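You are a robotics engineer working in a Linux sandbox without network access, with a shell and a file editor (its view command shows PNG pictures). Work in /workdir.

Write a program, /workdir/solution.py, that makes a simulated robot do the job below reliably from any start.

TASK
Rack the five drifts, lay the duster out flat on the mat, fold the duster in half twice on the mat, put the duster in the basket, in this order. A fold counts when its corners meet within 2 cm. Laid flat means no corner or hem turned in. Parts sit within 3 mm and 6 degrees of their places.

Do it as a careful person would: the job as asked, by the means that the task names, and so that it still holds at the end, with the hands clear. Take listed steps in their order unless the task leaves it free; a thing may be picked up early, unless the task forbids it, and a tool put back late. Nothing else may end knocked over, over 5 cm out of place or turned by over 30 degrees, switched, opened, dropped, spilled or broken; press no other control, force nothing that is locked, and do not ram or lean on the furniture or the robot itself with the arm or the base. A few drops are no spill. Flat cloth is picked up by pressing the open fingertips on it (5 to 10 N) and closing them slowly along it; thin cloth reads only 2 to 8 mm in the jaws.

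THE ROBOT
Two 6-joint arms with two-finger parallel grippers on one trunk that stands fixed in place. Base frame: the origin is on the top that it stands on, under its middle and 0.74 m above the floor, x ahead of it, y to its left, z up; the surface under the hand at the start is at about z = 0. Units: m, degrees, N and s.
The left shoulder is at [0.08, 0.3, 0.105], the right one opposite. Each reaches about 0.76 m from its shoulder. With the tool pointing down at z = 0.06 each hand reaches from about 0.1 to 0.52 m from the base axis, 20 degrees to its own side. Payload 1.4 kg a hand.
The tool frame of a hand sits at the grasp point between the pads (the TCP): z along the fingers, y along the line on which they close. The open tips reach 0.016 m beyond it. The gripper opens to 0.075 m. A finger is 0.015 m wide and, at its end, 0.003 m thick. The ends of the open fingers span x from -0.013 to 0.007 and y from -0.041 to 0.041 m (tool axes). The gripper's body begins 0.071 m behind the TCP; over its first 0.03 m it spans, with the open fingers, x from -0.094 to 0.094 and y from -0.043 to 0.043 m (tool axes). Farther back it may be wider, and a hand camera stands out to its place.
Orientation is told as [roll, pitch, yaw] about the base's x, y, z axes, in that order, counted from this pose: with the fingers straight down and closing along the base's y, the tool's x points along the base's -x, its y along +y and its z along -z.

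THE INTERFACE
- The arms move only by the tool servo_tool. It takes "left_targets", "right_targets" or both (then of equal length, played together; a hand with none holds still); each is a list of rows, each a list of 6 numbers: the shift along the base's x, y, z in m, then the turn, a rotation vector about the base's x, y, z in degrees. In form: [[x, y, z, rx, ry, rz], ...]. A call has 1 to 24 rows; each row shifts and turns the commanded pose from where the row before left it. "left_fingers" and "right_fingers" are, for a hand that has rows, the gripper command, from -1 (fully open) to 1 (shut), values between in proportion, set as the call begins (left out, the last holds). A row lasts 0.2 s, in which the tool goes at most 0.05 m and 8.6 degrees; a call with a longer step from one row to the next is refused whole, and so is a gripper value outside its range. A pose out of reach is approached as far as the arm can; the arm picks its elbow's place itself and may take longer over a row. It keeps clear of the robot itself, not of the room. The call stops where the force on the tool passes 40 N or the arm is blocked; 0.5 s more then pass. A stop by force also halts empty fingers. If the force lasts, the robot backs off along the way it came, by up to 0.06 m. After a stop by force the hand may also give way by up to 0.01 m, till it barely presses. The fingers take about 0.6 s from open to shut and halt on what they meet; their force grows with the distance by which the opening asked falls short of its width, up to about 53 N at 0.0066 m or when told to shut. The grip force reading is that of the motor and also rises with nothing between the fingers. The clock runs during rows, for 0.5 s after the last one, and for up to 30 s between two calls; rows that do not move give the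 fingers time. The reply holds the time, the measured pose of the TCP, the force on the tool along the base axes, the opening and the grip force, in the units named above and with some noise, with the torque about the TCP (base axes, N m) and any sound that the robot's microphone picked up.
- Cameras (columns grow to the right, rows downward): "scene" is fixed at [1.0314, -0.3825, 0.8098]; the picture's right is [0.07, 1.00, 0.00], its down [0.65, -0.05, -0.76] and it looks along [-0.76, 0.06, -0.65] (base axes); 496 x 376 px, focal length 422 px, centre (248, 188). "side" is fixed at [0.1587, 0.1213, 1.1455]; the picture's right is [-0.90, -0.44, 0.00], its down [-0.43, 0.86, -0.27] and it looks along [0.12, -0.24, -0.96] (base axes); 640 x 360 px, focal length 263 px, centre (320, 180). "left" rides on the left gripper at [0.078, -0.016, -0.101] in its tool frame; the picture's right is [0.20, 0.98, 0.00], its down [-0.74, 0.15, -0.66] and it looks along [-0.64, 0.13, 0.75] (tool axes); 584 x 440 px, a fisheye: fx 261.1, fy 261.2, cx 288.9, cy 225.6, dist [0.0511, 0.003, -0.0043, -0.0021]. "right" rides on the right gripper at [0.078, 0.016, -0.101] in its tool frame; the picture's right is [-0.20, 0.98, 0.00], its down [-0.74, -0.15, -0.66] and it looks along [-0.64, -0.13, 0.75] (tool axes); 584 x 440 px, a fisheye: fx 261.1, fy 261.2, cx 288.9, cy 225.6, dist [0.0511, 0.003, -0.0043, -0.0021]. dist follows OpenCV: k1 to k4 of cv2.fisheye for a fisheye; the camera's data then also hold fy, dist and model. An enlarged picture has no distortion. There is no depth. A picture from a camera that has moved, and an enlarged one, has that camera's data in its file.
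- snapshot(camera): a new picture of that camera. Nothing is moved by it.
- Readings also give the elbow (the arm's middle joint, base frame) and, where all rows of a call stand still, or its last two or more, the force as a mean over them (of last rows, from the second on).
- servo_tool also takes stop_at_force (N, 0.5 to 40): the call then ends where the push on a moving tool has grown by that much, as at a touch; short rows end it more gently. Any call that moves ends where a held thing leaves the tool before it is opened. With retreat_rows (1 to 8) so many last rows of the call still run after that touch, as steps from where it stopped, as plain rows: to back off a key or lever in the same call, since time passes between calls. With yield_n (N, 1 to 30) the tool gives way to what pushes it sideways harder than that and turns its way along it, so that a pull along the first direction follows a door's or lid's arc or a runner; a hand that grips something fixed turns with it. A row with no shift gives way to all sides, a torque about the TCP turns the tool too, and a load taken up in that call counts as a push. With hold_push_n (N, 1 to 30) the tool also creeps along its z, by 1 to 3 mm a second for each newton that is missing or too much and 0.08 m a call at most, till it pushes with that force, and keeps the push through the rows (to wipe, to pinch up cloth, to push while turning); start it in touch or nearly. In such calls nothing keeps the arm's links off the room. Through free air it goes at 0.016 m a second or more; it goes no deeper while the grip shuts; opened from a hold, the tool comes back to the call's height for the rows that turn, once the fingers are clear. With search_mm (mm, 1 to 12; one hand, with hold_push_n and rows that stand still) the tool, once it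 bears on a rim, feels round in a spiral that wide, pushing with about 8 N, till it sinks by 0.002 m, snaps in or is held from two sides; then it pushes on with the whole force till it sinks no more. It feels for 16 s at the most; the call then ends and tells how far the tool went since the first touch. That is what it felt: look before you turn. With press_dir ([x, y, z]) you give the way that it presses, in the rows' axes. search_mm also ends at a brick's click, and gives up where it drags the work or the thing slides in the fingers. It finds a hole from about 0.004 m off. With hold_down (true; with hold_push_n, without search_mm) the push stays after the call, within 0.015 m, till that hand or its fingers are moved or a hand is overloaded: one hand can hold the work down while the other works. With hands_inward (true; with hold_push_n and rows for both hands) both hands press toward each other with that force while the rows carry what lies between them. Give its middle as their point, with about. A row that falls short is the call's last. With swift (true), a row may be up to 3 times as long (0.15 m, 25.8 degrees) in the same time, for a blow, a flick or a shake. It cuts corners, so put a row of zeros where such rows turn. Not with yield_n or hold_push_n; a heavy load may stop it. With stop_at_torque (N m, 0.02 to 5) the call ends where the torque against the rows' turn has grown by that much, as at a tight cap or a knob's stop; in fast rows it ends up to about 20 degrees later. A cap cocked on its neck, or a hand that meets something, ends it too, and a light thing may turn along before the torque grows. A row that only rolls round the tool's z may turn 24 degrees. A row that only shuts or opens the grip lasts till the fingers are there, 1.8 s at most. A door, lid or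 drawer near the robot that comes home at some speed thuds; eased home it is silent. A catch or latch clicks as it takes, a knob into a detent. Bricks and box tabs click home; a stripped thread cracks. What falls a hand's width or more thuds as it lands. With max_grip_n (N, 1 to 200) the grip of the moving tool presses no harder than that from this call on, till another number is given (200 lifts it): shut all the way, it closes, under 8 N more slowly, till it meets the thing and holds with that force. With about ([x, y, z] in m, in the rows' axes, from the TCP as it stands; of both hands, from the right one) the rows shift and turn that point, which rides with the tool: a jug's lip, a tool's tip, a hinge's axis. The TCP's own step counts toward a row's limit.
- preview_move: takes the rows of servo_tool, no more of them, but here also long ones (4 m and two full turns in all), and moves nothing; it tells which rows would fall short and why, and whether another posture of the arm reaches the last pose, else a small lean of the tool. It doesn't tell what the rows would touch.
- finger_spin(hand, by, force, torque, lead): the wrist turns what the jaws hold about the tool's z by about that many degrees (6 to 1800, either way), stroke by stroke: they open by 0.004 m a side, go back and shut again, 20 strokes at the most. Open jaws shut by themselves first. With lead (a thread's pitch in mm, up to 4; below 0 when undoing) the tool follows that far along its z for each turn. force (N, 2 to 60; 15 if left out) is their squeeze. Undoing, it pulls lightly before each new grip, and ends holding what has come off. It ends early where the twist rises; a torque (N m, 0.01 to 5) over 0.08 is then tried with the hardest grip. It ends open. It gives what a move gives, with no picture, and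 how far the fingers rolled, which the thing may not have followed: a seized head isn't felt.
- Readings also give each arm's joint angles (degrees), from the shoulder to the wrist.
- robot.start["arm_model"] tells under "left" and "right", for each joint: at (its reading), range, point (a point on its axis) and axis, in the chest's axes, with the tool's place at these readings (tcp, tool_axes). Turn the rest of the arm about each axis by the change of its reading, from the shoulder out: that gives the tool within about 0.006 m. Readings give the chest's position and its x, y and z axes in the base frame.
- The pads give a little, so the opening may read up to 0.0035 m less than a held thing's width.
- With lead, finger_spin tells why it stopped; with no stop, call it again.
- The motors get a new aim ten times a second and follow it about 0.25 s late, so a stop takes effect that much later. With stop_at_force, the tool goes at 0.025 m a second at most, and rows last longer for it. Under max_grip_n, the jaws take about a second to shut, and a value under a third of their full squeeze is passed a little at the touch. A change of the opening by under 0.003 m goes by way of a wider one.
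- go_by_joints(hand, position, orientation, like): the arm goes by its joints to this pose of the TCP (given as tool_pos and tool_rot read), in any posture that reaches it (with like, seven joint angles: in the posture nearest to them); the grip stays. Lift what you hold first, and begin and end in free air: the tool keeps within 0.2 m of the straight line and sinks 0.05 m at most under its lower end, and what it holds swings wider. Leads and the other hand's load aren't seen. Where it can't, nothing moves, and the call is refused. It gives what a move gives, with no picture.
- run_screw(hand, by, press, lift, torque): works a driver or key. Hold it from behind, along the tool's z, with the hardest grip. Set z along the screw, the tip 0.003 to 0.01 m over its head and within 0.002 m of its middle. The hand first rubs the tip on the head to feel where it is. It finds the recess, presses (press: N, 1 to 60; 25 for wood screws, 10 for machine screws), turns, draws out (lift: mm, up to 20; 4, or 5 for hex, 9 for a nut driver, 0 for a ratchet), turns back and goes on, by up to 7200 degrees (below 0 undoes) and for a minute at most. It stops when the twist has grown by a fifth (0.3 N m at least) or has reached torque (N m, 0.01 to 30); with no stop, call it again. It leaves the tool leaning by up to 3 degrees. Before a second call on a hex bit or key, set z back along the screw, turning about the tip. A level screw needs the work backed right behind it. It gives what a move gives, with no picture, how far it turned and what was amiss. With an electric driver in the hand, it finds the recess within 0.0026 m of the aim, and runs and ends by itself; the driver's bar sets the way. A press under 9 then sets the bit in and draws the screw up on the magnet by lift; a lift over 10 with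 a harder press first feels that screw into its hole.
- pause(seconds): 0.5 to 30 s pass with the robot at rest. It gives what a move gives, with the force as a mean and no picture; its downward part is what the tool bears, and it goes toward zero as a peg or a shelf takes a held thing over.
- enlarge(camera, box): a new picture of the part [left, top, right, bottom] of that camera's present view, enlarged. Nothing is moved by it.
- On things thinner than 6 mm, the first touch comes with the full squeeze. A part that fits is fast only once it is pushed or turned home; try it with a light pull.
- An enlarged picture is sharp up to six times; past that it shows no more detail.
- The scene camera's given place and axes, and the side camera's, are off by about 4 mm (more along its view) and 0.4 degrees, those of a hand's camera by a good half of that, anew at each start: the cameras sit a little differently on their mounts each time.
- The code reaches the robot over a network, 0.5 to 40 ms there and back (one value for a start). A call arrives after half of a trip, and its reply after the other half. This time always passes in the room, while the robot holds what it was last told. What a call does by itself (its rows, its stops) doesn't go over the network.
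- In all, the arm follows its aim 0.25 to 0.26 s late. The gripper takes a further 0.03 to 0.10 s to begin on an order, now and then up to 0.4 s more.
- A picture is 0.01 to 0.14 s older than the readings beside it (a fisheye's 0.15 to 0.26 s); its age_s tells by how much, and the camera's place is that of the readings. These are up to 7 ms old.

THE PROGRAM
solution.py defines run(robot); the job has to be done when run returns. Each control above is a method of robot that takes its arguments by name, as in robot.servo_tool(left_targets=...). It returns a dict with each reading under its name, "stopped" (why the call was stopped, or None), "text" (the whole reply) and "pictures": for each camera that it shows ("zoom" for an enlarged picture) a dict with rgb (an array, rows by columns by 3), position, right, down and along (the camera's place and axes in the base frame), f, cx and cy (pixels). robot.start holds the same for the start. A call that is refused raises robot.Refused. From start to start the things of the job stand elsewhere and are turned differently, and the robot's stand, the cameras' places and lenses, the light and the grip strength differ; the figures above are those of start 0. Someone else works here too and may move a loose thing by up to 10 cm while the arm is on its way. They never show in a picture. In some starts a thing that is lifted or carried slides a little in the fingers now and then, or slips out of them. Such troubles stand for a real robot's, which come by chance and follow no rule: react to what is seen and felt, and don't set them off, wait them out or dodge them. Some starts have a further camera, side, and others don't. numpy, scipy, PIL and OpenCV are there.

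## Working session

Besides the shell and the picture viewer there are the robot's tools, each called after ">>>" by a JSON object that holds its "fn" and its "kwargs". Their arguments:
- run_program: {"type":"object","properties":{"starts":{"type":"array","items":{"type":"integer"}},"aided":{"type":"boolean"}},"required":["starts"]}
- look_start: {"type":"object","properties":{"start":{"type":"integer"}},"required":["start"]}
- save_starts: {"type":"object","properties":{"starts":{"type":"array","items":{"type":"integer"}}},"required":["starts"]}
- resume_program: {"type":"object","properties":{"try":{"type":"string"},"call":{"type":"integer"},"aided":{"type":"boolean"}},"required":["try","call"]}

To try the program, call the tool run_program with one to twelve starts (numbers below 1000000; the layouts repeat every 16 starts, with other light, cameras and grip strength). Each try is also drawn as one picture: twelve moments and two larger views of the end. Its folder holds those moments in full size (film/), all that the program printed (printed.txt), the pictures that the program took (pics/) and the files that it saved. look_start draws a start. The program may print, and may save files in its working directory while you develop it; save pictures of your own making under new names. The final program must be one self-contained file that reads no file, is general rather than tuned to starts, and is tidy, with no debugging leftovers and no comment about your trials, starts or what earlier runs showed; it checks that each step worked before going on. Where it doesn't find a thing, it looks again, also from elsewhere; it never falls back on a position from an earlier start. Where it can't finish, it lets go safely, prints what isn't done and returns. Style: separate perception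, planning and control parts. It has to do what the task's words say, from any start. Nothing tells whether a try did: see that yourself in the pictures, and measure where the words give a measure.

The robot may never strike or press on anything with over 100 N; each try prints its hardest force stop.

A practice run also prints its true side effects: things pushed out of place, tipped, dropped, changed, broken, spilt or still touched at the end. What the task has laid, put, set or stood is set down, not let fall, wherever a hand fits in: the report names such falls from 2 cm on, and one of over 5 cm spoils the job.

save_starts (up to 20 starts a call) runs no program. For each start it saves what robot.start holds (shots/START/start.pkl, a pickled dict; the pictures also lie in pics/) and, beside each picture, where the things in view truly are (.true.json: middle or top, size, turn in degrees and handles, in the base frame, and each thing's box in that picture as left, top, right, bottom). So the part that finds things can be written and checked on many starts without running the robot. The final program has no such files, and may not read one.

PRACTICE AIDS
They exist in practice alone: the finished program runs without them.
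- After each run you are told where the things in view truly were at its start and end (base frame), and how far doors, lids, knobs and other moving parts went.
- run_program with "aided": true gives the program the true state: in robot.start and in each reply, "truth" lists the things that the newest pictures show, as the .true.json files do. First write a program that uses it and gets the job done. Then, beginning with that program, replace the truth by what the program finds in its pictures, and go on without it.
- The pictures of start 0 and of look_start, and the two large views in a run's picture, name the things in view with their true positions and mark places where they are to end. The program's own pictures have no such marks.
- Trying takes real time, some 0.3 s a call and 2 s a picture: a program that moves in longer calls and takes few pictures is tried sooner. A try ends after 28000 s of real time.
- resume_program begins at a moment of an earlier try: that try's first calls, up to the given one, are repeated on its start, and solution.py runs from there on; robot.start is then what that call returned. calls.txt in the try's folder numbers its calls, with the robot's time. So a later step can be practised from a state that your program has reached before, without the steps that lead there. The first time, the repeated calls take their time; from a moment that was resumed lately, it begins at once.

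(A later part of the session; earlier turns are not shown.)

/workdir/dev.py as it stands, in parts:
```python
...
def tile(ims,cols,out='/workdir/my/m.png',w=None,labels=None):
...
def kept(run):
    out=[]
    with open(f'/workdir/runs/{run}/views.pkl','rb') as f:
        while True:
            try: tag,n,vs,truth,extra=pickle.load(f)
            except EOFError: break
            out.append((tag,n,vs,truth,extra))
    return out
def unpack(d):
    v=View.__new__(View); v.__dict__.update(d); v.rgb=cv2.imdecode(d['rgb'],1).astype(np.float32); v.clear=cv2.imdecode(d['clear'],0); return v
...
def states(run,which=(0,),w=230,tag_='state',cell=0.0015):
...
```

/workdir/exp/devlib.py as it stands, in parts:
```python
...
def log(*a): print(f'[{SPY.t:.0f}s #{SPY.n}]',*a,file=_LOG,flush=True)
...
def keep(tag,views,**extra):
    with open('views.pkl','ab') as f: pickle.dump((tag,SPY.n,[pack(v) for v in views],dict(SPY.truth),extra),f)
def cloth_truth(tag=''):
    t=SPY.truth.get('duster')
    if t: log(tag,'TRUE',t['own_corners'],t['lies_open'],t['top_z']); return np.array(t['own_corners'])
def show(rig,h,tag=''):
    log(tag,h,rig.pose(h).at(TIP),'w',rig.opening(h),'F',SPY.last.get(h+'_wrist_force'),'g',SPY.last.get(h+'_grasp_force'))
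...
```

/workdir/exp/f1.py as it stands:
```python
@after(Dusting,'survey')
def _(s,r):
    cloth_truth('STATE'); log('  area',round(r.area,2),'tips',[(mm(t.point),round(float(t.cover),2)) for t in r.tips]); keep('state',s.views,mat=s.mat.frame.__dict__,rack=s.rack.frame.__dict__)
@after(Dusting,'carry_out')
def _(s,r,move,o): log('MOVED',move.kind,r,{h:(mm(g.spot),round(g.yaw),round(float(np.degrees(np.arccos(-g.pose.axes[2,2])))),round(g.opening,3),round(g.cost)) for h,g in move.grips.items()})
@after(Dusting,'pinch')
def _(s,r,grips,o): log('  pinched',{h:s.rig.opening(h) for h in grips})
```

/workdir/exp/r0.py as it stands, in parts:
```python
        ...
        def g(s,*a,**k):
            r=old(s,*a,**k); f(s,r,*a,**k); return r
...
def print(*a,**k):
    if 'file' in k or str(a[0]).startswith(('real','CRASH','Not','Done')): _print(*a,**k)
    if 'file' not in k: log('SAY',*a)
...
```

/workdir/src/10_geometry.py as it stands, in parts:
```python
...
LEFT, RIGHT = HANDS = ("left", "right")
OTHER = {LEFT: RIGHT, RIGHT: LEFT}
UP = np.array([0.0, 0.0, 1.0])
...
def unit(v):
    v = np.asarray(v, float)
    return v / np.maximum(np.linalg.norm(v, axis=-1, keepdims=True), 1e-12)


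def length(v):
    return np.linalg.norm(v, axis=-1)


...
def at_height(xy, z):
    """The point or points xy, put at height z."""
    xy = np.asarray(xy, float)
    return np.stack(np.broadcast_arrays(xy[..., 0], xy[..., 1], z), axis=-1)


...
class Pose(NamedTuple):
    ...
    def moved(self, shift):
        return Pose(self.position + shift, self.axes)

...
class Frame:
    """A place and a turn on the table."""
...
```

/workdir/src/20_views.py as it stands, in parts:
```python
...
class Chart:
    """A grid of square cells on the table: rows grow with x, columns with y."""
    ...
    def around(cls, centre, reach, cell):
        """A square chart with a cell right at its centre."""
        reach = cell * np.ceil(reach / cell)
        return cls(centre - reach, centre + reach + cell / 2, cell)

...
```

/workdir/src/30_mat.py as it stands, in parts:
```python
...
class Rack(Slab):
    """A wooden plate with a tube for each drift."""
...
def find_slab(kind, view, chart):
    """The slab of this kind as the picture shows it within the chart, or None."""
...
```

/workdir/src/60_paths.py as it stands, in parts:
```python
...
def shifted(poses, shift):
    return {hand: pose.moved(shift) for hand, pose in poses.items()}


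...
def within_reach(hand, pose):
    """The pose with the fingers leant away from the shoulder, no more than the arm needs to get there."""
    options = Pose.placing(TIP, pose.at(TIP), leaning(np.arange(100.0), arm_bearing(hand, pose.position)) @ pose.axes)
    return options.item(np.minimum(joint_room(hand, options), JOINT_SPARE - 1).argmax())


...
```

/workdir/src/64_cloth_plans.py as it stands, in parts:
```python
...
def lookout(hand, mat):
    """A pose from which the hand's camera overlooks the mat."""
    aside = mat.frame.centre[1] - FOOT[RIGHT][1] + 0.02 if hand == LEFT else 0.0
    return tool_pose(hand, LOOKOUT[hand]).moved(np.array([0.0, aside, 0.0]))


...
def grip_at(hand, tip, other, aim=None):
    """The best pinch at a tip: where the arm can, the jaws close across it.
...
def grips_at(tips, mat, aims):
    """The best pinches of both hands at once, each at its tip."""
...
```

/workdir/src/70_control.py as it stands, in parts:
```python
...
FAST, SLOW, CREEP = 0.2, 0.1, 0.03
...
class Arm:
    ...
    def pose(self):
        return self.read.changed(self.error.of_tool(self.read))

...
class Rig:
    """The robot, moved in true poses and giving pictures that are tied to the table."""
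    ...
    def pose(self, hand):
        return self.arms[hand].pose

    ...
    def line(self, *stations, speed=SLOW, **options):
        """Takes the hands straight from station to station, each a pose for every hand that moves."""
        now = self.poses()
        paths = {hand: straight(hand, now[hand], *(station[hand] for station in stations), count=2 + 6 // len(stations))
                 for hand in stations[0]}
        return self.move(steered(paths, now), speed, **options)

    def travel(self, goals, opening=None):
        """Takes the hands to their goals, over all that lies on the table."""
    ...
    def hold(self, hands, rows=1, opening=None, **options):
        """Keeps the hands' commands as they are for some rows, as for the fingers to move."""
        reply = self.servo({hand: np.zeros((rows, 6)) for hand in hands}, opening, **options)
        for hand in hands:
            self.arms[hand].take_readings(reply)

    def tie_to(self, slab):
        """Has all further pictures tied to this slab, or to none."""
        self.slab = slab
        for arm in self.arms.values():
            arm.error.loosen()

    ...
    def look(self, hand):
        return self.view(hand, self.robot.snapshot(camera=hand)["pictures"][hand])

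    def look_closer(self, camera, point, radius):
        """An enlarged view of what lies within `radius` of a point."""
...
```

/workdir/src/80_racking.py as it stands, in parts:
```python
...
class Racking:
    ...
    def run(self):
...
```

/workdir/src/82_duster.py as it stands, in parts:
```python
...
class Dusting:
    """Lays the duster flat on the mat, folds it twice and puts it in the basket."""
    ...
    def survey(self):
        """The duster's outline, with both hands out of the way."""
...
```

```bash
cd /workdir; sed -i 's/np.arccos(-g.pose.axes\[2,2\])/np.arccos(min(1,-g.pose.axes[2,2]))/; s/round(g.opening,3)/round(float(g.opening),3)/' exp/f1.py; for s in 48 49 50 51 52 53 54 55 60 62; do echo == $s; grep -E "SAY|STOPPED|MOVED|txt" runs/018_start$s/log.txt | sed 's/np.float64//g' | cut -c1-190; done
```

```text
== 48
[61s #61]   STOPPED: stopped in row 9 (right hand): the held thing left the tool; the commanded pose is now the measured one
[61s #61] SAY The orange drift: it did not get to the rack.
[282s #286] SAY Done rack 281.8
[328s #306] MOVED tip True {'right': ([331.3, -382.3], -33, 0, (0.056), 57)}
[368s #326] MOVED tip True {'right': ([407.8, -334.8], -253, 0, (0.059), 35)}
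[402s #344] MOVED diagonal True {'left': ([236.3, -133.2], -72, 5, (0.056), 21), 'right': ([388.9, -455.4], -62, 0, (0.055), 22)}
[426s #358]   txt: right hand out of reach, approached as far as the arm can: row 20 (row 20: the arm would meet the other arm; short by 0.016 m and 3.0 degrees)
[426s #358] SAY The duster: the move was cut short.
[428s #359]   txt: left hand out of reach, approached as far as the arm can: row 1 (row 1: the arm would meet the other arm; short by 0.003 m and 1.0 degrees)
[428s #359]   txt: the right forearm leant on something, up to 5 N
[429s #360]   txt: right hand out of reach, approached as far as the arm can: row 4 (row 4: the arm would meet the other arm; short by 0.004 m and 0.0 degrees)
[429s #360]   txt: the right forearm leant on something, up to 5 N
[431s #361]   txt: the right forearm leant on something, up to 16 N
[436s #362]   txt: the right forearm leant on something, up to 21 N
[436s #362] MOVED edge False {'left': ([173.6, -95.3], -69, 0, (0.056), 20), 'right': ([344.2, -266.9], 12, 0, (0.056), 5)}
[464s #376]   txt: right hand out of reach, approached as far as the arm can: row 14 (row 14: the arm would meet the other arm; short by 0.02 m and 6.0 degrees)
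[464s #376] SAY The duster: the move was cut short.
[465s #377]   STOPPED: stopped in row 2 (left hand): the arm was blocked (hand on the other arm); the commanded pose is now the measured one
[465s #377]   txt: left hand out of reach, approached as far as the arm can: row 2 (row 2: the arm would meet the other arm; short by 0.011 m and 0.0 degrees)
[465s #377]   txt: right hand out of reach, approached as far as the arm can: row 2 (row 2: the arm would meet the other arm; short by 0.011 m and 2.0 degrees)
[467s #378]   txt: left hand out of reach, approached as far as the arm can: row 5 (row 5: the arm would meet the other arm; short by 0.005 m and 0.0 degrees)
[467s #378]   txt: the right forearm leant on something, up to 6 N
[469s #379]   txt: the right forearm leant on something, up to 15 N
[474s #380]   txt: the right forearm leant on something, up to 8 N
[476s #381] MOVED edge False {'left': ([163.9, -134.1], -100, 5, (0.056), 25), 'right': ([218.5, -360.7], -57, 15, (0.06), 47)}
[515s #399] MOVED tip True {'right': ([215.3, -393.9], 5, 0, (0.06), 71)}
[555s #419] MOVED tip True {'right': ([336.6, -413.1], 79, 0, (0.055), 12)}
[555s #419] SAY Not done the duster would not lie flat
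[555s #419] SAY real 797 cpu 37
== 49
[122s #122] SAY The green drift: it is not where it was.
[172s #168] SAY Done rack 171.9
[211s #188] MOVED tip True {'right': ([392.5, -321.2], -9, 0, (0.055), 55)}
[242s #206] MOVED diagonal True {'left': ([217.8, -88.1], -111, 0, (0.056), 27), 'right': ([312.9, -402.8], -60, 0, (0.055), 18)}
[296s #231] MOVED edge True {'left': ([168.4, -101.7], -79, 0, (0.056), 23), 'right': ([366.5, -272.8], -1, 0, (0.056), 10)}
    def _(s,r,move,o): log('MOVED',move.kind,r,{h:(mm(g.spot),round(g.yaw),round(float(np.degrees(np.arccos(-g.pose.axes[2,2])))),round(g.opening,3),round(g.cost)) for h,g in move.grips.item
[332s #250] SAY CRASH ValueError('cannot convert float NaN to integer') [('main', 1768), ('flatten', 1682), ('g', 1735), ('_', 1758)]
[332s #250] SAY real 483 cpu 22
== 50
[142s #145] SAY Done rack 142.4
[179s #165] MOVED tip True {'right': ([264.5, -276.6], -104, 0, (0.058), 30)}
[217s #183] MOVED tip True {'right': ([312.1, -324.9], -22, 0, (0.056), 58)}
    def _(s,r,move,o): log('MOVED',move.kind,r,{h:(mm(g.spot),round(g.yaw),round(float(np.degrees(np.arccos(-g.pose.axes[2,2])))),round(g.opening,3),round(g.cost)) for h,g in move.grips.item
[247s #202] SAY CRASH ValueError('cannot convert float NaN to integer') [('main', 1768), ('flatten', 1682), ('g', 1735), ('_', 1758)]
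[247s #202] SAY real 353 cpu 16
== 51
[151s #149] SAY Done rack 150.7
[191s #170] MOVED tip True {'right': ([289.3, -220.2], 14, 0, (0.055), 55)}
[237s #190] MOVED tip True {'right': ([367.8, -272.2], -242, 0, (0.062), 54)}
[267s #208] MOVED diagonal True {'left': ([239.1, -138.8], -53, 10, (0.056), 17), 'right': ([414.6, -470.0], -73, 0, (0.056), 31)}
[286s #221]   STOPPED: stopped in row 4 (right hand): the held thing left the tool; the commanded pose is now the measured one
[310s #231] MOVED edge True {'left': ([169.5, -73.2], -69, 0, (0.055), 18), 'right': ([344.1, -266.9], 1, 0, (0.055), 5)}
[336s #246]   txt: right hand out of reach, approached as far as the arm can: row 1 (row 1: the arm would meet the other arm; short by 0.006 m and 1.0 degrees)
[336s #246] SAY The duster: the move was cut short.
[341s #247]   STOPPED: stopped in row 20 (left hand): the force on the tool passed its limit at 44 N (the readings are from after the stop); the commanded pose is now the measured one
[350s #250] MOVED edge False {'left': ([438.9, -160.9], -83, 40, (0.061), 66), 'right': ([453.1, -411.5], -32, 0, (0.056), 7)}
[389s #269] MOVED tip True {'right': ([109.8, -102.6], -34, 20, (0.059), 48)}
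[429s #289] MOVED tip True {'right': ([341.1, -387.5], -266, 0, (0.056), 18)}
[429s #289] SAY Not done the duster would not lie flat
[429s #289] SAY real 684 cpu 24
== 52
[138s #140] SAY Done rack 138.0
[183s #162] MOVED tip True {'right': ([301.6, -283.5], -246, 0, (0.055), 14)}
[218s #180] MOVED tip True {'right': ([355.9, -347.0], -14, 0, (0.055), 55)}
[257s #198] MOVED tip True {'right': ([383.6, -274.9], -1, 0, (0.056), 57)}
[298s #218] MOVED tip True {'right': ([395.2, -296.4], -247, 0, (0.058), 30)}
[337s #238] MOVED tip True {'right': ([316.8, -389.8], -268, 0, (0.058), 31)}
[382s #258] MOVED tip True {'right': ([409.1, -329.4], -252, 0, (0.06), 38)}
[422s #278] MOVED tip True {'right': ([367.3, -364.5], -261, 0, (0.055), 14)}
[422s #278] SAY Not done the duster would not lie flat
[422s #278] SAY real 669 cpu 21
== 53
[154s #154] SAY Done rack 153.7
    def _(s,r,move,o): log('MOVED',move.kind,r,{h:(mm(g.spot),round(g.yaw),round(float(np.degrees(np.arccos(-g.pose.axes[2,2])))),round(g.opening,3),round(g.cost)) for h,g in move.grips.item
[192s #174] SAY CRASH ValueError('cannot convert float NaN to integer') [('main', 1768), ('flatten', 1682), ('g', 1735), ('_', 1758)]
[192s #174] SAY real 229 cpu 14
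== 54
[48s #52] SAY The purple drift: it would not go into its tube.
[191s #201] SAY Done rack 190.8
[207s #213]   txt: right hand out of reach, approached as far as the arm can: row 1 (row 1: the arm would meet the robot's body; short by 0.0 m and 0.0 degrees)
[212s #214]   txt: right hand out of reach, approached as far as the arm can: row 1 (row 1: the arm would meet the robot's body; short by 0.0 m and 0.0 degrees)
[231s #222] MOVED tip True {'right': ([110.3, -148.4], -25, 0, (0.056), 15)}
[262s #240] MOVED diagonal True {'left': ([261.5, -1.5], -80, 0, (0.055), 17), 'right': ([416.9, -289.9], -67, 0, (0.056), 30)}
[286s #254]   txt: right hand out of reach, approached as far as the arm can: row 18 (row 18: the arm would meet the other arm; short by 0.028 m and 7.0 degrees)
[286s #254] SAY The duster: the move was cut short.
[288s #255]   txt: left hand out of reach, approached as far as the arm can: row 2 (row 2: the arm would meet the other arm; short by 0.017 m and 0.0 degrees)
[288s #255]   txt: right hand out of reach, approached as far as the arm can: row 2 (row 2: the arm would meet the other arm; short by 0.006 m and 1.0 degrees)
[289s #256]   STOPPED: stopped in row 2 (left hand): the arm was blocked (arm near the other arm); the commanded pose is now the measured one
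[293s #258]   txt: right hand out of reach, approached as far as the arm can: row 9 (row 9: the arm would meet the other arm; short by 0.006 m and 2.0 degrees)
[293s #258] MOVED edge False {'left': ([161.3, -74.1], -60, 0, (0.056), 22), 'right': ([359.9, -240.3], 6, 0, (0.055), 5)}
[336s #279] MOVED tip True {'right': ([207.7, -354.5], -267, 5, (0.065), 72)}
[367s #297] MOVED diagonal True {'left': ([229.5, -0.3], -84, 0, (0.055), 14), 'right': ([317.3, -311.5], -82, 0, (0.056), 30)}
[402s #316] MOVED tip True {'right': ([173.3, -86.3], -49, 0, (0.06), 40)}
[431s #334] MOVED diagonal True {'left': ([244.1, -10.3], -55, 0, (0.055), 3), 'right': ([258.8, -361.5], -98, 0, (0.056), 34)}
[431s #334] SAY Not done the duster would not lie flat
[431s #334] SAY real 622 cpu 27
== 55
[71s #69] SAY The orange drift: it is not where it was.
[142s #139] SAY Done rack 141.6
[179s #159] MOVED tip True {'right': ([288.2, -229.8], -73, 0, (0.055), 11)}
    def _(s,r,move,o): log('MOVED',move.kind,r,{h:(mm(g.spot),round(g.yaw),round(float(np.degrees(np.arccos(-g.pose.axes[2,2])))),round(g.opening,3),round(g.cost)) for h,g in move.grips.item
[223s #179] SAY CRASH ValueError('cannot convert float NaN to integer') [('main', 1768), ('flatten', 1682), ('g', 1735), ('_', 1758)]
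[223s #179] SAY real 301 cpu 16
== 60
[138s #142] SAY The blue drift: it would not go into its tube.
[280s #288] SAY Done rack 279.9
[328s #310] MOVED tip True {'right': ([302.1, -222.1], -231, 0, (0.06), 37)}
[374s #330] MOVED tip True {'right': ([361.3, -243.6], -237, 0, (0.062), 50)}
[416s #349] MOVED tip True {'right': ([273.3, -259.0], 71, 0, (0.055), 8)}
[456s #369] MOVED tip True {'right': ([282.2, -323.7], 83, 0, (0.055), 12)}
[489s #387] MOVED diagonal True {'left': ([219.2, -15.2], -30, 0, (0.056), 11), 'right': ([433.5, -301.3], 5, 0, (0.056), 5)}
[528s #405] MOVED edge True {'left': ([183.1, -73.6], -95, 0, (0.055), 24), 'right': ([314.5, -295.0], -15, 0, (0.055), 7)}
[529s #406]   txt: left hand out of reach, approached as far as the arm can: row 2 (row 2: joint 4 at its end (1 is at the shoulder); short by 0.021 m and 1.0 degrees)
[531s #411]   txt: right hand out of reach, approached as far as the arm can: row 4 (row 4: joint 4 at its end (1 is at the shoulder); short by 0.009 m and 1.0 degrees)
[531s #411] SAY The duster: the way was blocked.
[531s #411] MOVED diagonal False {'left': ([200.7, -95.0], -56, 0, (0.056), 15), 'right': ([443.4, -376.2], -48, 0, (0.056), 24)}
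[531s #411] SAY Not done the duster would not lie flat
[531s #411] SAY real 777 cpu 28
== 62
[16s #14]   STOPPED: stopped in row 10 (right hand): the held thing left the tool; the commanded pose is now the measured one
[16s #14] SAY The orange drift: it did not get to the rack.
[198s #203] SAY Done rack 197.9
[242s #225] MOVED tip True {'right': ([346.5, -257.3], -251, 0, (0.055), 11)}
[273s #243] MOVED diagonal True {'left': ([250.4, -21.0], -26, 0, (0.055), 4), 'right': ([431.3, -320.5], -30, 0, (0.056), 17)}
[297s #257]   txt: right hand out of reach, approached as far as the arm can: row 18 (row 18: the arm would meet the other arm; short by 0.013 m and 3.0 degrees)
[297s #257]   txt: the right forearm leant on something, up to 5 N
[297s #257] SAY The duster: the move was cut short.
[298s #258]   txt: left hand out of reach, approached as far as the arm can: row 2 (row 2: the arm would meet the other arm; short by 0.017 m and 0.0 degrees)
[298s #258]   txt: the right forearm leant on something, up to 10 N
[300s #259]   txt: left hand out of reach, approached as far as the arm can: row 6 (row 6: the arm would meet the other arm; short by 0.003 m and 0.0 degrees)
[300s #259]   txt: the right forearm leant on something, up to 12 N
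[302s #260]   txt: left hand out of reach, approached as far as the arm can: row 1 (row 1: the arm can't take that pose from this posture; short by 0.0 m and 3.0 degrees)
[302s #260]   txt: the right forearm leant on something, up to 14 N
[307s #261]   STOPPED: stopped in row 18 (left hand): the arm was blocked (hand on the other arm); the commanded pose is now the measured one
[307s #261]   txt: the right forearm leant on something, up to 24 N
[307s #261] MOVED edge False {'left': ([183.0, -86.0], -68, 0, (0.055), 18), 'right': ([359.5, -258.2], 2, 0, (0.056), 10)}
[312s #262]   txt: the right forearm leant on something, up to 13 N
[341s #276]   txt: right hand out of reach, approached as far as the arm can: row 4 (row 4: the arm would meet the robot's body; short by 0.003 m and 4.0 degrees)
[341s #276] SAY The duster: the move was cut short.
[348s #280] MOVED tip False {'right': ([222.2, -182.8], -214, 0, (0.059), 34)}
[369s #284]   txt: right hand out of reach, approached as far as the arm can: row 20 (row 20: joint 4 at its end (1 is at the shoulder); short by 0.023 m and 8.0 degrees)
[405s #302] MOVED tip True {'right': ([232.8, -171.2], 20, 0, (0.056), 58)}
[446s #322] MOVED tip True {'right': ([361.2, -299.6], -248, 0, (0.059), 34)}
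[487s #341] MOVED tip True {'right': ([262.0, -394.3], 64, 0, (0.055), 12)}
[487s #341] SAY Not done the duster would not lie flat
[487s #341] SAY real 769 cpu 28
```

```bash
cd /workdir; python3 - <<'E'
from dev import *
I=[];L=[]
for s in (48,49,50,51,52,54,60,62):
    ims,lab=states(f'018_start{s}')
    while len(ims)<7: ims.append(ims[0]*0); lab.append('')
    I+=ims;L+=lab
tile(I,7,w=250,labels=L)
E
```

```text
(no output)
```

View /workdir/my/m.png

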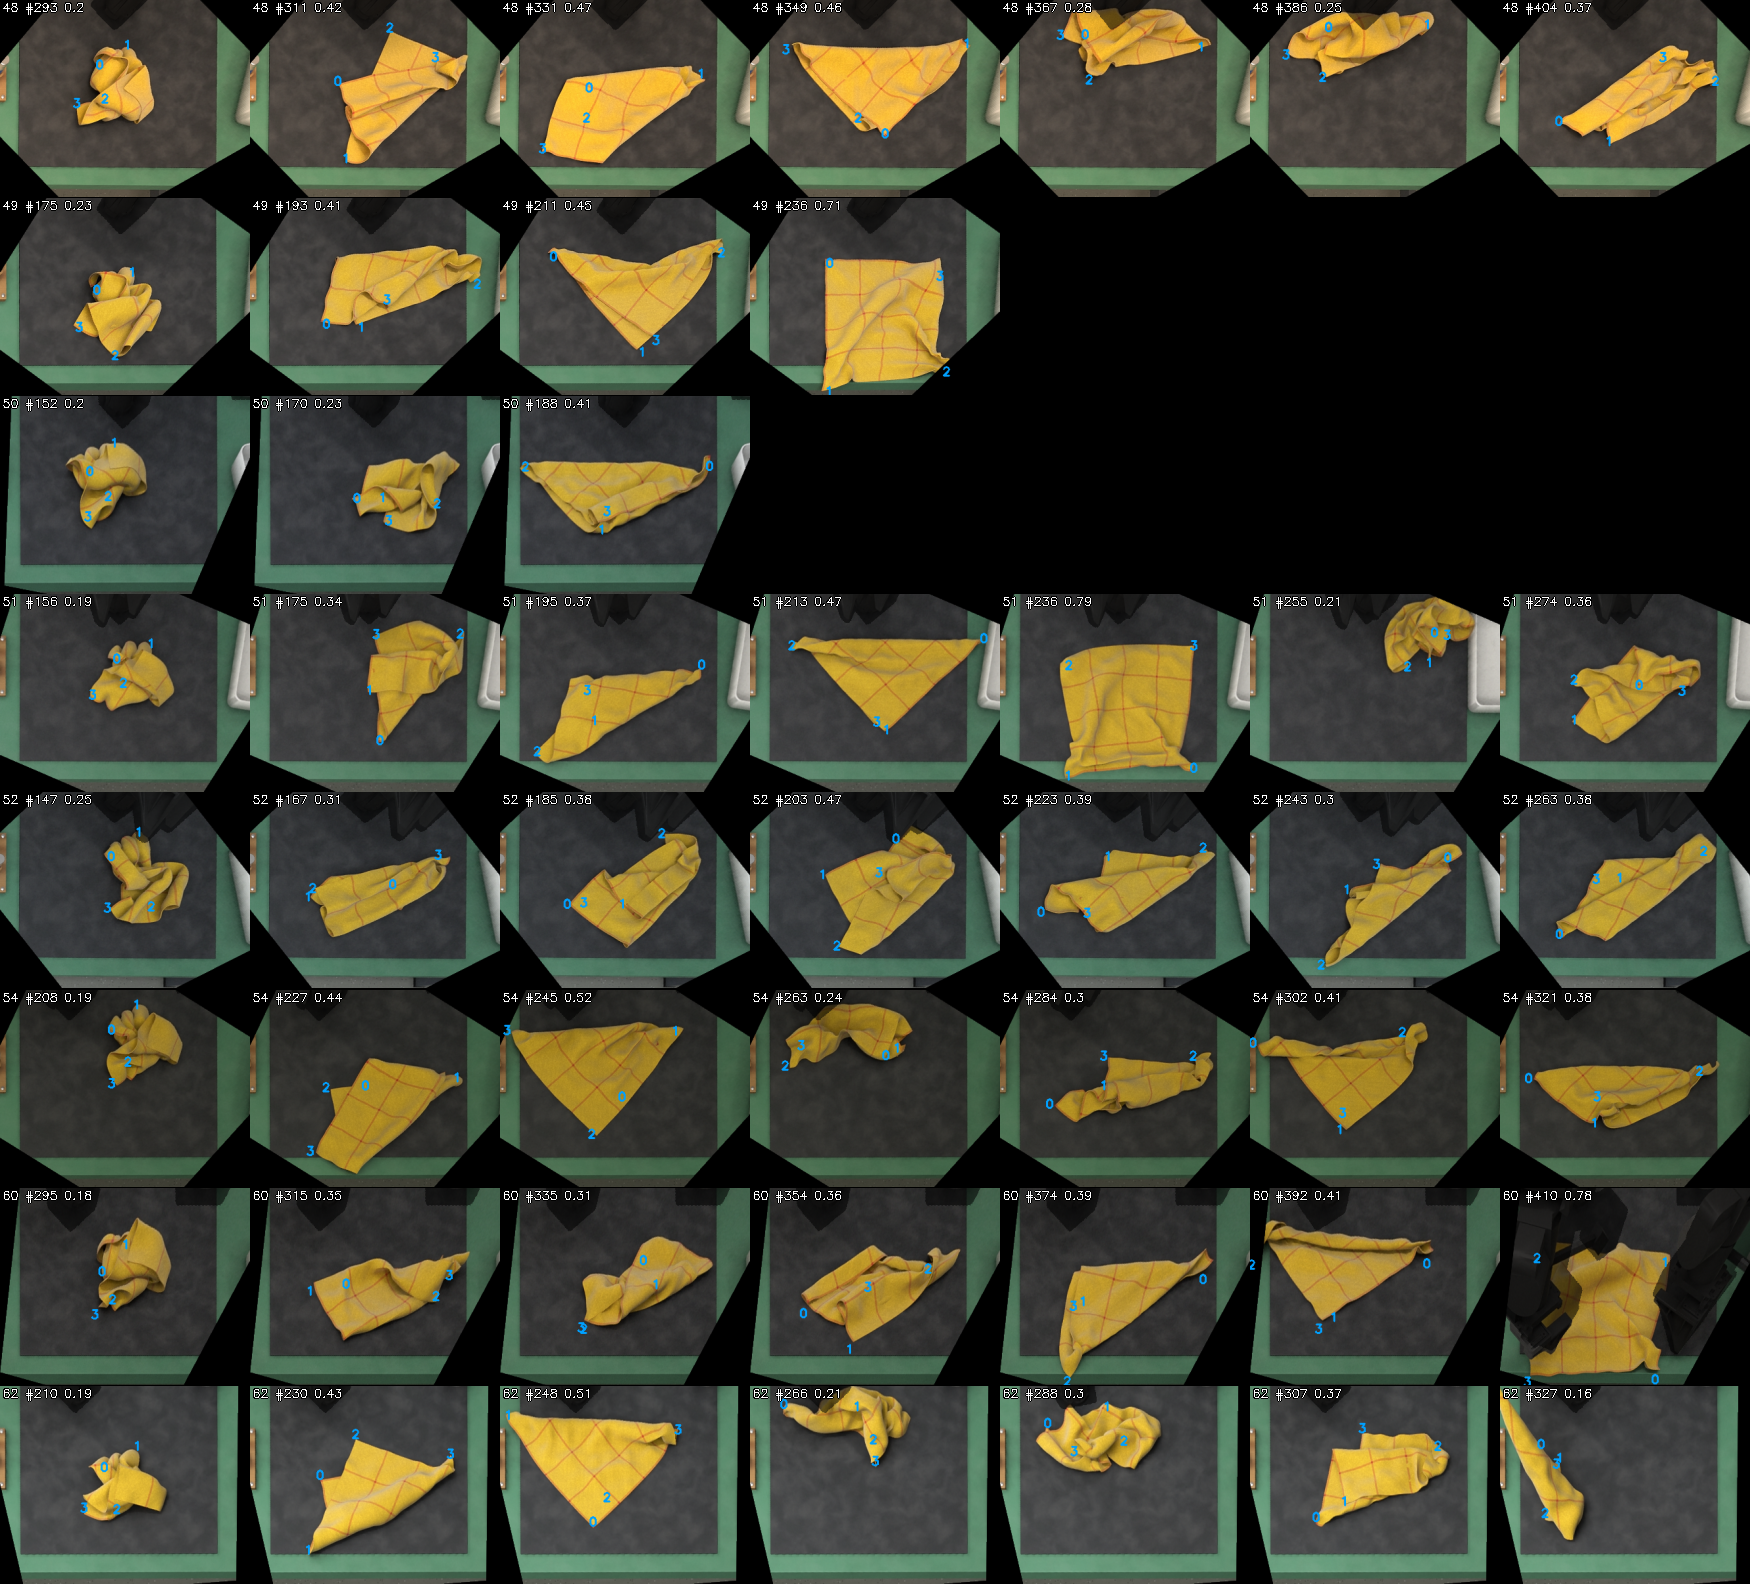

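```bash
cd /workdir; ls exp; grep -n "def release" -A9 exp/*.py | cut -c1-220 | head -70; ls runs/018_start51 runs/018_start51/pics | head -20; sed -n 215,236p runs/018_start51/calls.txt | cut -c1-150
```

```text
c1.py
c2.py
d1.py
devlib.py
e1.py
e10.py
e11.py
e12.py
e2.py
e3.py
e4.py
e5.py
e6.py
e7.py
e8.py
e9.py
f1.py
f2.py
lib0.py
r0.py
r1.py
exp/c1.py:53:def release(rig,outs,style=1):
exp/c1.py-54-    """outs: hand -> outward unit"""
exp/c1.py-55-    P={h:rig.pose(h) for h in outs}
exp/c1.py-56-    at=lambda o,z:{h:P[h].moved(at_height(outs[h]*o,z-P[h].at(TIP)[2])) for h in outs}
exp/c1.py-57-    if style==2:
exp/c1.py-58-        rig.line(at(0,0.003),speed=CREEP,free=False); rig.hold(outs,2,opening=0.045); rig.line(at(0,0.06),speed=0.06,free=False)
exp/c1.py-59-    elif style==1:
exp/c1.py-60-        rig.hold(outs,2,opening=0.012); rig.line(at(0.025,0.012),at(0.03,0.06),speed=0.05,free=False)
exp/c1.py-61-    else:
exp/c1.py-62-        rig.hold(outs,2,opening=0.025); rig.line(at(0.01,0.06),speed=0.06,free=False)
runs/018_start51:
calls.txt
film
film.png
log.txt
pics
printed.txt
solution.py
views.pkl

runs/018_start51/pics:
000_left.json
000_left.png
000_right.json
000_right.png
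000_scene.json
000_scene.png
000_side.json
000_side.png
002_zoom.json
215 277.0 s snapshot
216 277.0 s snapshot
217 278.6 s servo_tool
218 280.4 s servo_tool
219 281.9 s servo_tool
220 284.9 s servo_tool
221 286.2 s servo_tool
222 287.4 s servo_tool
223 288.7 s servo_tool
224 290.3 s servo_tool
225 293.2 s servo_tool
226 294.6 s servo_tool
227 299.9 s servo_tool
228 305.3 s servo_tool
229 306.9 s servo_tool
230 308.3 s servo_tool
231 310.4 s servo_tool
232 315.2 s servo_tool
233 315.3 s enlarge
234 315.3 s enlarge
235 315.4 s snapshot
236 315.4 s snapshot
```

```bash
cd /workdir; python3 - <<'E'
from dev import *
I=[]
for s,n0 in ((51,236),(49,236)):
    for tag,n,vs,tr,ex in kept(f'018_start{s}'):
        if n==n0: I+=[unpack(vs[0]).rgb]; print([v['rgb'].shape for v in vs],unpack(vs[0]).rgb.shape, tr['duster'])
tile(I,2,w=900)
E
```

```text
[(271365,), (309516,), (431598,), (331484,)] (376, 496, 3) {'name': 'duster', 'centre': [0.319, -0.282, 0.01], 'corners': [[0.171, -0.133, 0.013], [0.209, -0.431, 0.007], [0.469, -0.42, 0.007], [0.451, -0.133, 0.001]], 'top_z': 0.034, 'own_corners': [[0.451, -0.133, 0.001], [0.469, -0.42, 0.007], [0.216, -0.418, 0.004], [0.171, -0.133, 0.013]], 'lies_open': 0.79}
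[(283786,), (367775,), (410726,), (318681,)] (376, 496, 3) {'name': 'duster', 'centre': [0.337, -0.265, 0.012], 'corners': [[0.208, -0.134, 0.004], [0.192, -0.401, 0.008], [0.486, -0.403, -0.005], [0.457, -0.128, 0.016]], 'top_z': 0.041, 'own_corners': [[0.192, -0.401, 0.008], [0.486, -0.403, -0.005], [0.442, -0.135, 0.004], [0.222, -0.149, 0.004]], 'lies_open': 0.71}
```

View /workdir/my/m.png

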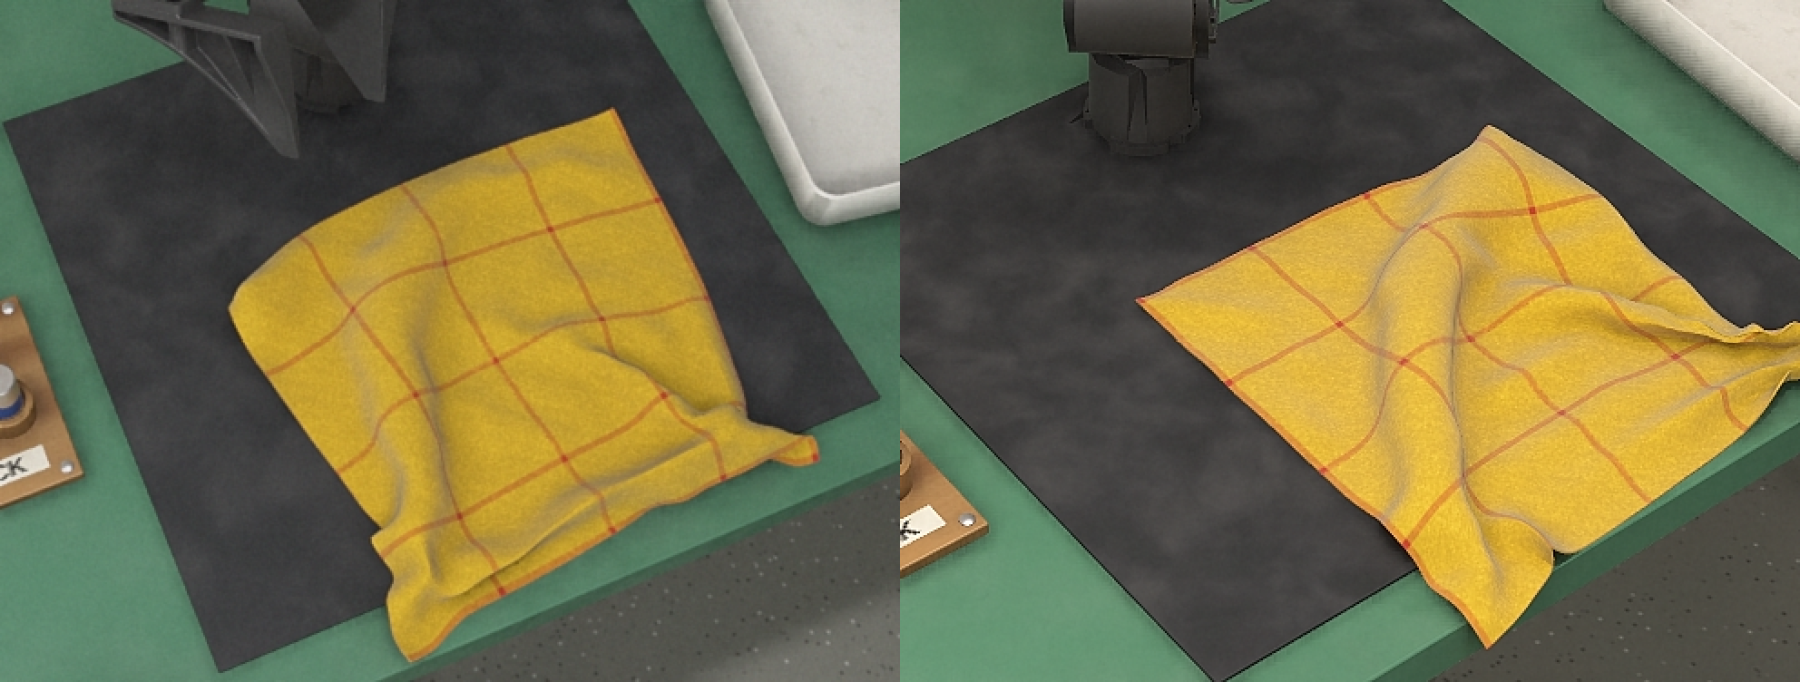

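```bash
cd /workdir; cat > exp/g0.py <<'E'
def setup(robot):
    rig=Rig(robot)
    mat=find_slab(Mat,rig.look_closer('scene',np.array([0.22,-0.25,0]),0.35),Chart.around(np.array([0.22,-0.25]),0.35,0.005)); rig.tie_to(mat)
    rack=Rack(Frame(mat.frame.centre+[-0.005,-0.335],0.0))
    return Dusting(rig,mat,rack)
def corner_tips(o):
    """near-right, far-right, far-left, near-left"""
    return [max(o.tips,key=lambda t:t.point@d) for d in ([-1,-1],[1,-1],[1,1],[-1,1])]
def drag(D,tips,shifts,push=3,opening=0.0):
    rig=D.rig
    grips=grips_at(tips,D.mat,{h:None for h in tips}) if len(tips)==2 else {h:grip_at(h,t,lookout(OTHER[h],D.mat)) for h,t in tips.items()}
    poses={h:g.pose for h,g in grips.items()}
    rig.travel({h:within_reach(h,p.moved(0.05*UP)) for h,p in poses.items()},opening=opening)
    for h in poses: rig.look(h)
    rig.line(shifted(poses,0.015*UP),free=False); rig.line(shifted(poses,-0.003*UP),speed=CREEP,free=False)
    P=dict(hold_push_n=push,press_dir=[0,0,-1])
    rig.hold(poses,rows=3,**P)
    for h in poses: show(rig,h,'pressed')
    rig.line({h:rig.pose(h).moved(at_height(shifts[h],0)) for h in poses},speed=0.04,free=False,**P)
    for h in poses: show(rig,h,'dragged')
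    keep('state',[rig.look_closer('scene',at_height(D.mat.frame.centre+[0.04,0],0),0.25)],mat=D.mat.frame.__dict__); cloth_truth('taut')
    rig.line({h:rig.pose(h).moved(0.05*UP) for h in poses},speed=0.06,free=False)
E
cat > exp/g1.py <<'E'
def main(robot):
    D=setup(robot); o=D.survey()
    for l,r,L in ((3,1,0.44),(2,0,0.44),(2,1,0.32),(3,0,0.32)):
        c=corner_tips(o); d=c[l].point-c[r].point; s=unit(d)*max(L-length(d),0.01)/2
        log('shift',s); drag(D,{LEFT:c[l],RIGHT:c[r]},{LEFT:s,RIGHT:-s}); o=D.survey()
E
./mk r0 f1 g0 g1; python3 fake.py 3
```

```text
real 9 cpu 9
```

>>> {"fn": "resume_program", "kwargs": {"try": "018_start51", "call": 236, "aided": true}}

```text
start 51: the program ran to its end; ended at 387 s after 64 calls; force stops 0; side effects: none; picture: runs/019_start51/film.png
truly, at the start (base frame, m): red bearing drift middle [0.142, -0.749, 0.025], turned 68.0 degrees; purple bearing drift middle [0.263, -0.545, 0.025], turned 133.0 degrees; blue bearing drift middle [0.328, -0.695, 0.025], turned 106.0 degrees; green bearing drift middle [0.339, -0.584, 0.025], turned 28.0 degrees; orange bearing drift middle [0.39, -0.81, 0.025], turned 121.0 degrees; duster middle [0.247, -0.269, 0.029], its own corners [[0.202, -0.308, 0.004], [0.167, -0.231, 0.004], [0.257, -0.293, 0.075], [0.284, -0.364, 0.004]], 19% lying open; mat top [0.22, -0.3, 0.003], turned 90.0 degrees; cloth basket top [0.209, 0.075, 0.004], turned 82.0 degrees; basket middle [0.209, 0.075, 0.02], turned 82.0 degrees
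truly, at the end (base frame, m): red bearing drift middle [0.227, -0.683, 0.033], turned 83.0 degrees; purple bearing drift middle [0.227, -0.635, 0.033], turned 118.0 degrees; blue bearing drift middle [0.227, -0.587, 0.033], turned 106.0 degrees; green bearing drift middle [0.175, -0.663, 0.033], turned -22.0 degrees; orange bearing drift middle [0.175, -0.607, 0.033], turned 112.0 degrees; duster middle [0.325, -0.291, 0.006], its own corners [[0.471, -0.13, 0.003], [0.475, -0.431, 0.004], [0.208, -0.448, 0.004], [0.178, -0.149, 0.012]], 87% lying open; mat top [0.22, -0.3, 0.003], turned 90.0 degrees; cloth basket top [0.209, 0.075, 0.004], turned 82.0 degrees; basket middle [0.209, 0.075, 0.02], turned 82.0 degrees
real 94 cpu 5
```

```bash
cd /workdir; cut -c1-200 runs/019_start51/log.txt | grep -v area; cat >> dev.py <<'E'
def raws(run,k=0,tag_='state'):
    R=[(unpack(vs[k]).rgb,f'{run[9:]} #{n} {tr.get("duster",{}).get("lies_open","")}') for tag,n,vs,tr,ex in kept(run) if tag==tag_ and len(vs)>k]
    return [r[0] for r in R],[r[1] for r in R]
E
python3 - <<'E'
from dev import *
I,L=raws('019_start51'); tile(I,3,labels=L)
E
```

```text
[317s #8] STATE TRUE [[0.451, -0.133, 0.001], [0.469, -0.42, 0.007], [0.216, -0.418, 0.004], [0.171, -0.133, 0.013]] 0.79 0.034
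[317s #8] shift [-0.014  0.014]
[328s #14] pressed left [ 0.186 -0.145 -0.009] w 0.0 F [3.0, -5.8, 1.7] g 44.6
[328s #14] pressed right [ 0.436 -0.401  0.02 ] w 0.0 F [2.1, -0.4, 12.5] g 42.4
[330s #15] dragged left [ 0.18 -0.14 -0.01] w 0.0 F [3.0, -6.2, 3.9] g 45.0
[330s #15] dragged right [ 0.441 -0.407  0.019] w 0.0 F [-5.5, 3.4, 2.8] g 42.4
[330s #16] taut TRUE [[0.451, -0.133, 0.001], [0.469, -0.42, 0.007], [0.216, -0.418, 0.004], [0.166, -0.128, 0.009]] 0.8 0.034
[336s #22] STATE TRUE [[0.451, -0.133, 0.001], [0.469, -0.42, 0.007], [0.216, -0.418, 0.004], [0.168, -0.13, 0.012]] 0.8 0.034
[336s #22] shift [0.034 0.045]
[340s #23]   txt: left hand out of reach, approached as far as the arm can: row 12 (row 12: the arm can't take that pose from this posture; short by 0.01 m and 3.0 degrees)
[345s #28] pressed left [ 0.406 -0.175 -0.005] w 0.0 F [-0.4, 1.6, 5.3] g 44.4
[345s #28] pressed right [ 0.23  -0.392  0.02 ] w 0.0 F [-1.8, -0.9, 10.5] g 42.6
[348s #29] dragged left [ 0.427 -0.148 -0.003] w 0.0 F [2.7, -5.0, 2.5] g 44.1
[348s #29] dragged right [ 0.21  -0.426  0.02 ] w 0.0 F [0.8, 6.0, 4.2] g 42.4
[348s #30] taut TRUE [[0.463, -0.125, 0.001], [0.475, -0.422, 0.004], [0.21, -0.446, 0.004], [0.177, -0.148, 0.013]] 0.86 0.027
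[354s #36] STATE TRUE [[0.464, -0.124, 0.001], [0.474, -0.424, 0.005], [0.21, -0.446, 0.007], [0.178, -0.149, 0.013]] 0.85 0.024
[354s #36] shift [-0.     0.011]
[364s #42] pressed left [ 0.449 -0.15  -0.003] w 0.0 F [4.2, -4.0, 1.9] g 42.9
[364s #42] pressed right [ 0.461 -0.412  0.016] w 0.0 F [-0.6, -0.1, 8.9] g 39.1
[365s #43] dragged left [ 0.448 -0.149 -0.003] w 0.0 F [4.2, -5.0, 2.1] g 42.8
[365s #43] dragged right [ 0.46  -0.421  0.017] w 0.0 F [-4.1, 2.6, 0.4] g 39.2
[365s #44] taut TRUE [[0.471, -0.13, 0.003], [0.475, -0.434, 0.003], [0.21, -0.446, 0.007], [0.178, -0.149, 0.013]] 0.87 0.024
[372s #50] STATE TRUE [[0.471, -0.13, 0.003], [0.475, -0.431, 0.004], [0.21, -0.446, 0.007], [0.178, -0.149, 0.013]] 0.87 0.024
[372s #50] shift [-0.     0.006]
[380s #56] pressed left [ 0.197 -0.154 -0.003] w 0.0 F [0.4, -5.2, 4.8] g 38.8
[380s #56] pressed right [ 0.212 -0.438  0.019] w 0.0 F [-2.5, -1.3, 11.1] g 39.2
[381s #57] dragged left [ 0.197 -0.154 -0.003] w 0.0 F [0.4, -5.7, 5.0] g 39.1
[381s #57] dragged right [ 0.214 -0.444  0.02 ] w 0.0 F [-1.3, 2.5, -0.2] g 38.6
[381s #58] taut TRUE [[0.471, -0.13, 0.003], [0.475, -0.431, 0.004], [0.208, -0.449, 0.004], [0.176, -0.147, 0.003]] 0.87 0.024
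[386s #64] STATE TRUE [[0.471, -0.13, 0.003], [0.475, -0.431, 0.004], [0.208, -0.448, 0.004], [0.178, -0.149, 0.012]] 0.87 0.024
[386s #64] SAY real 94 cpu 5
```

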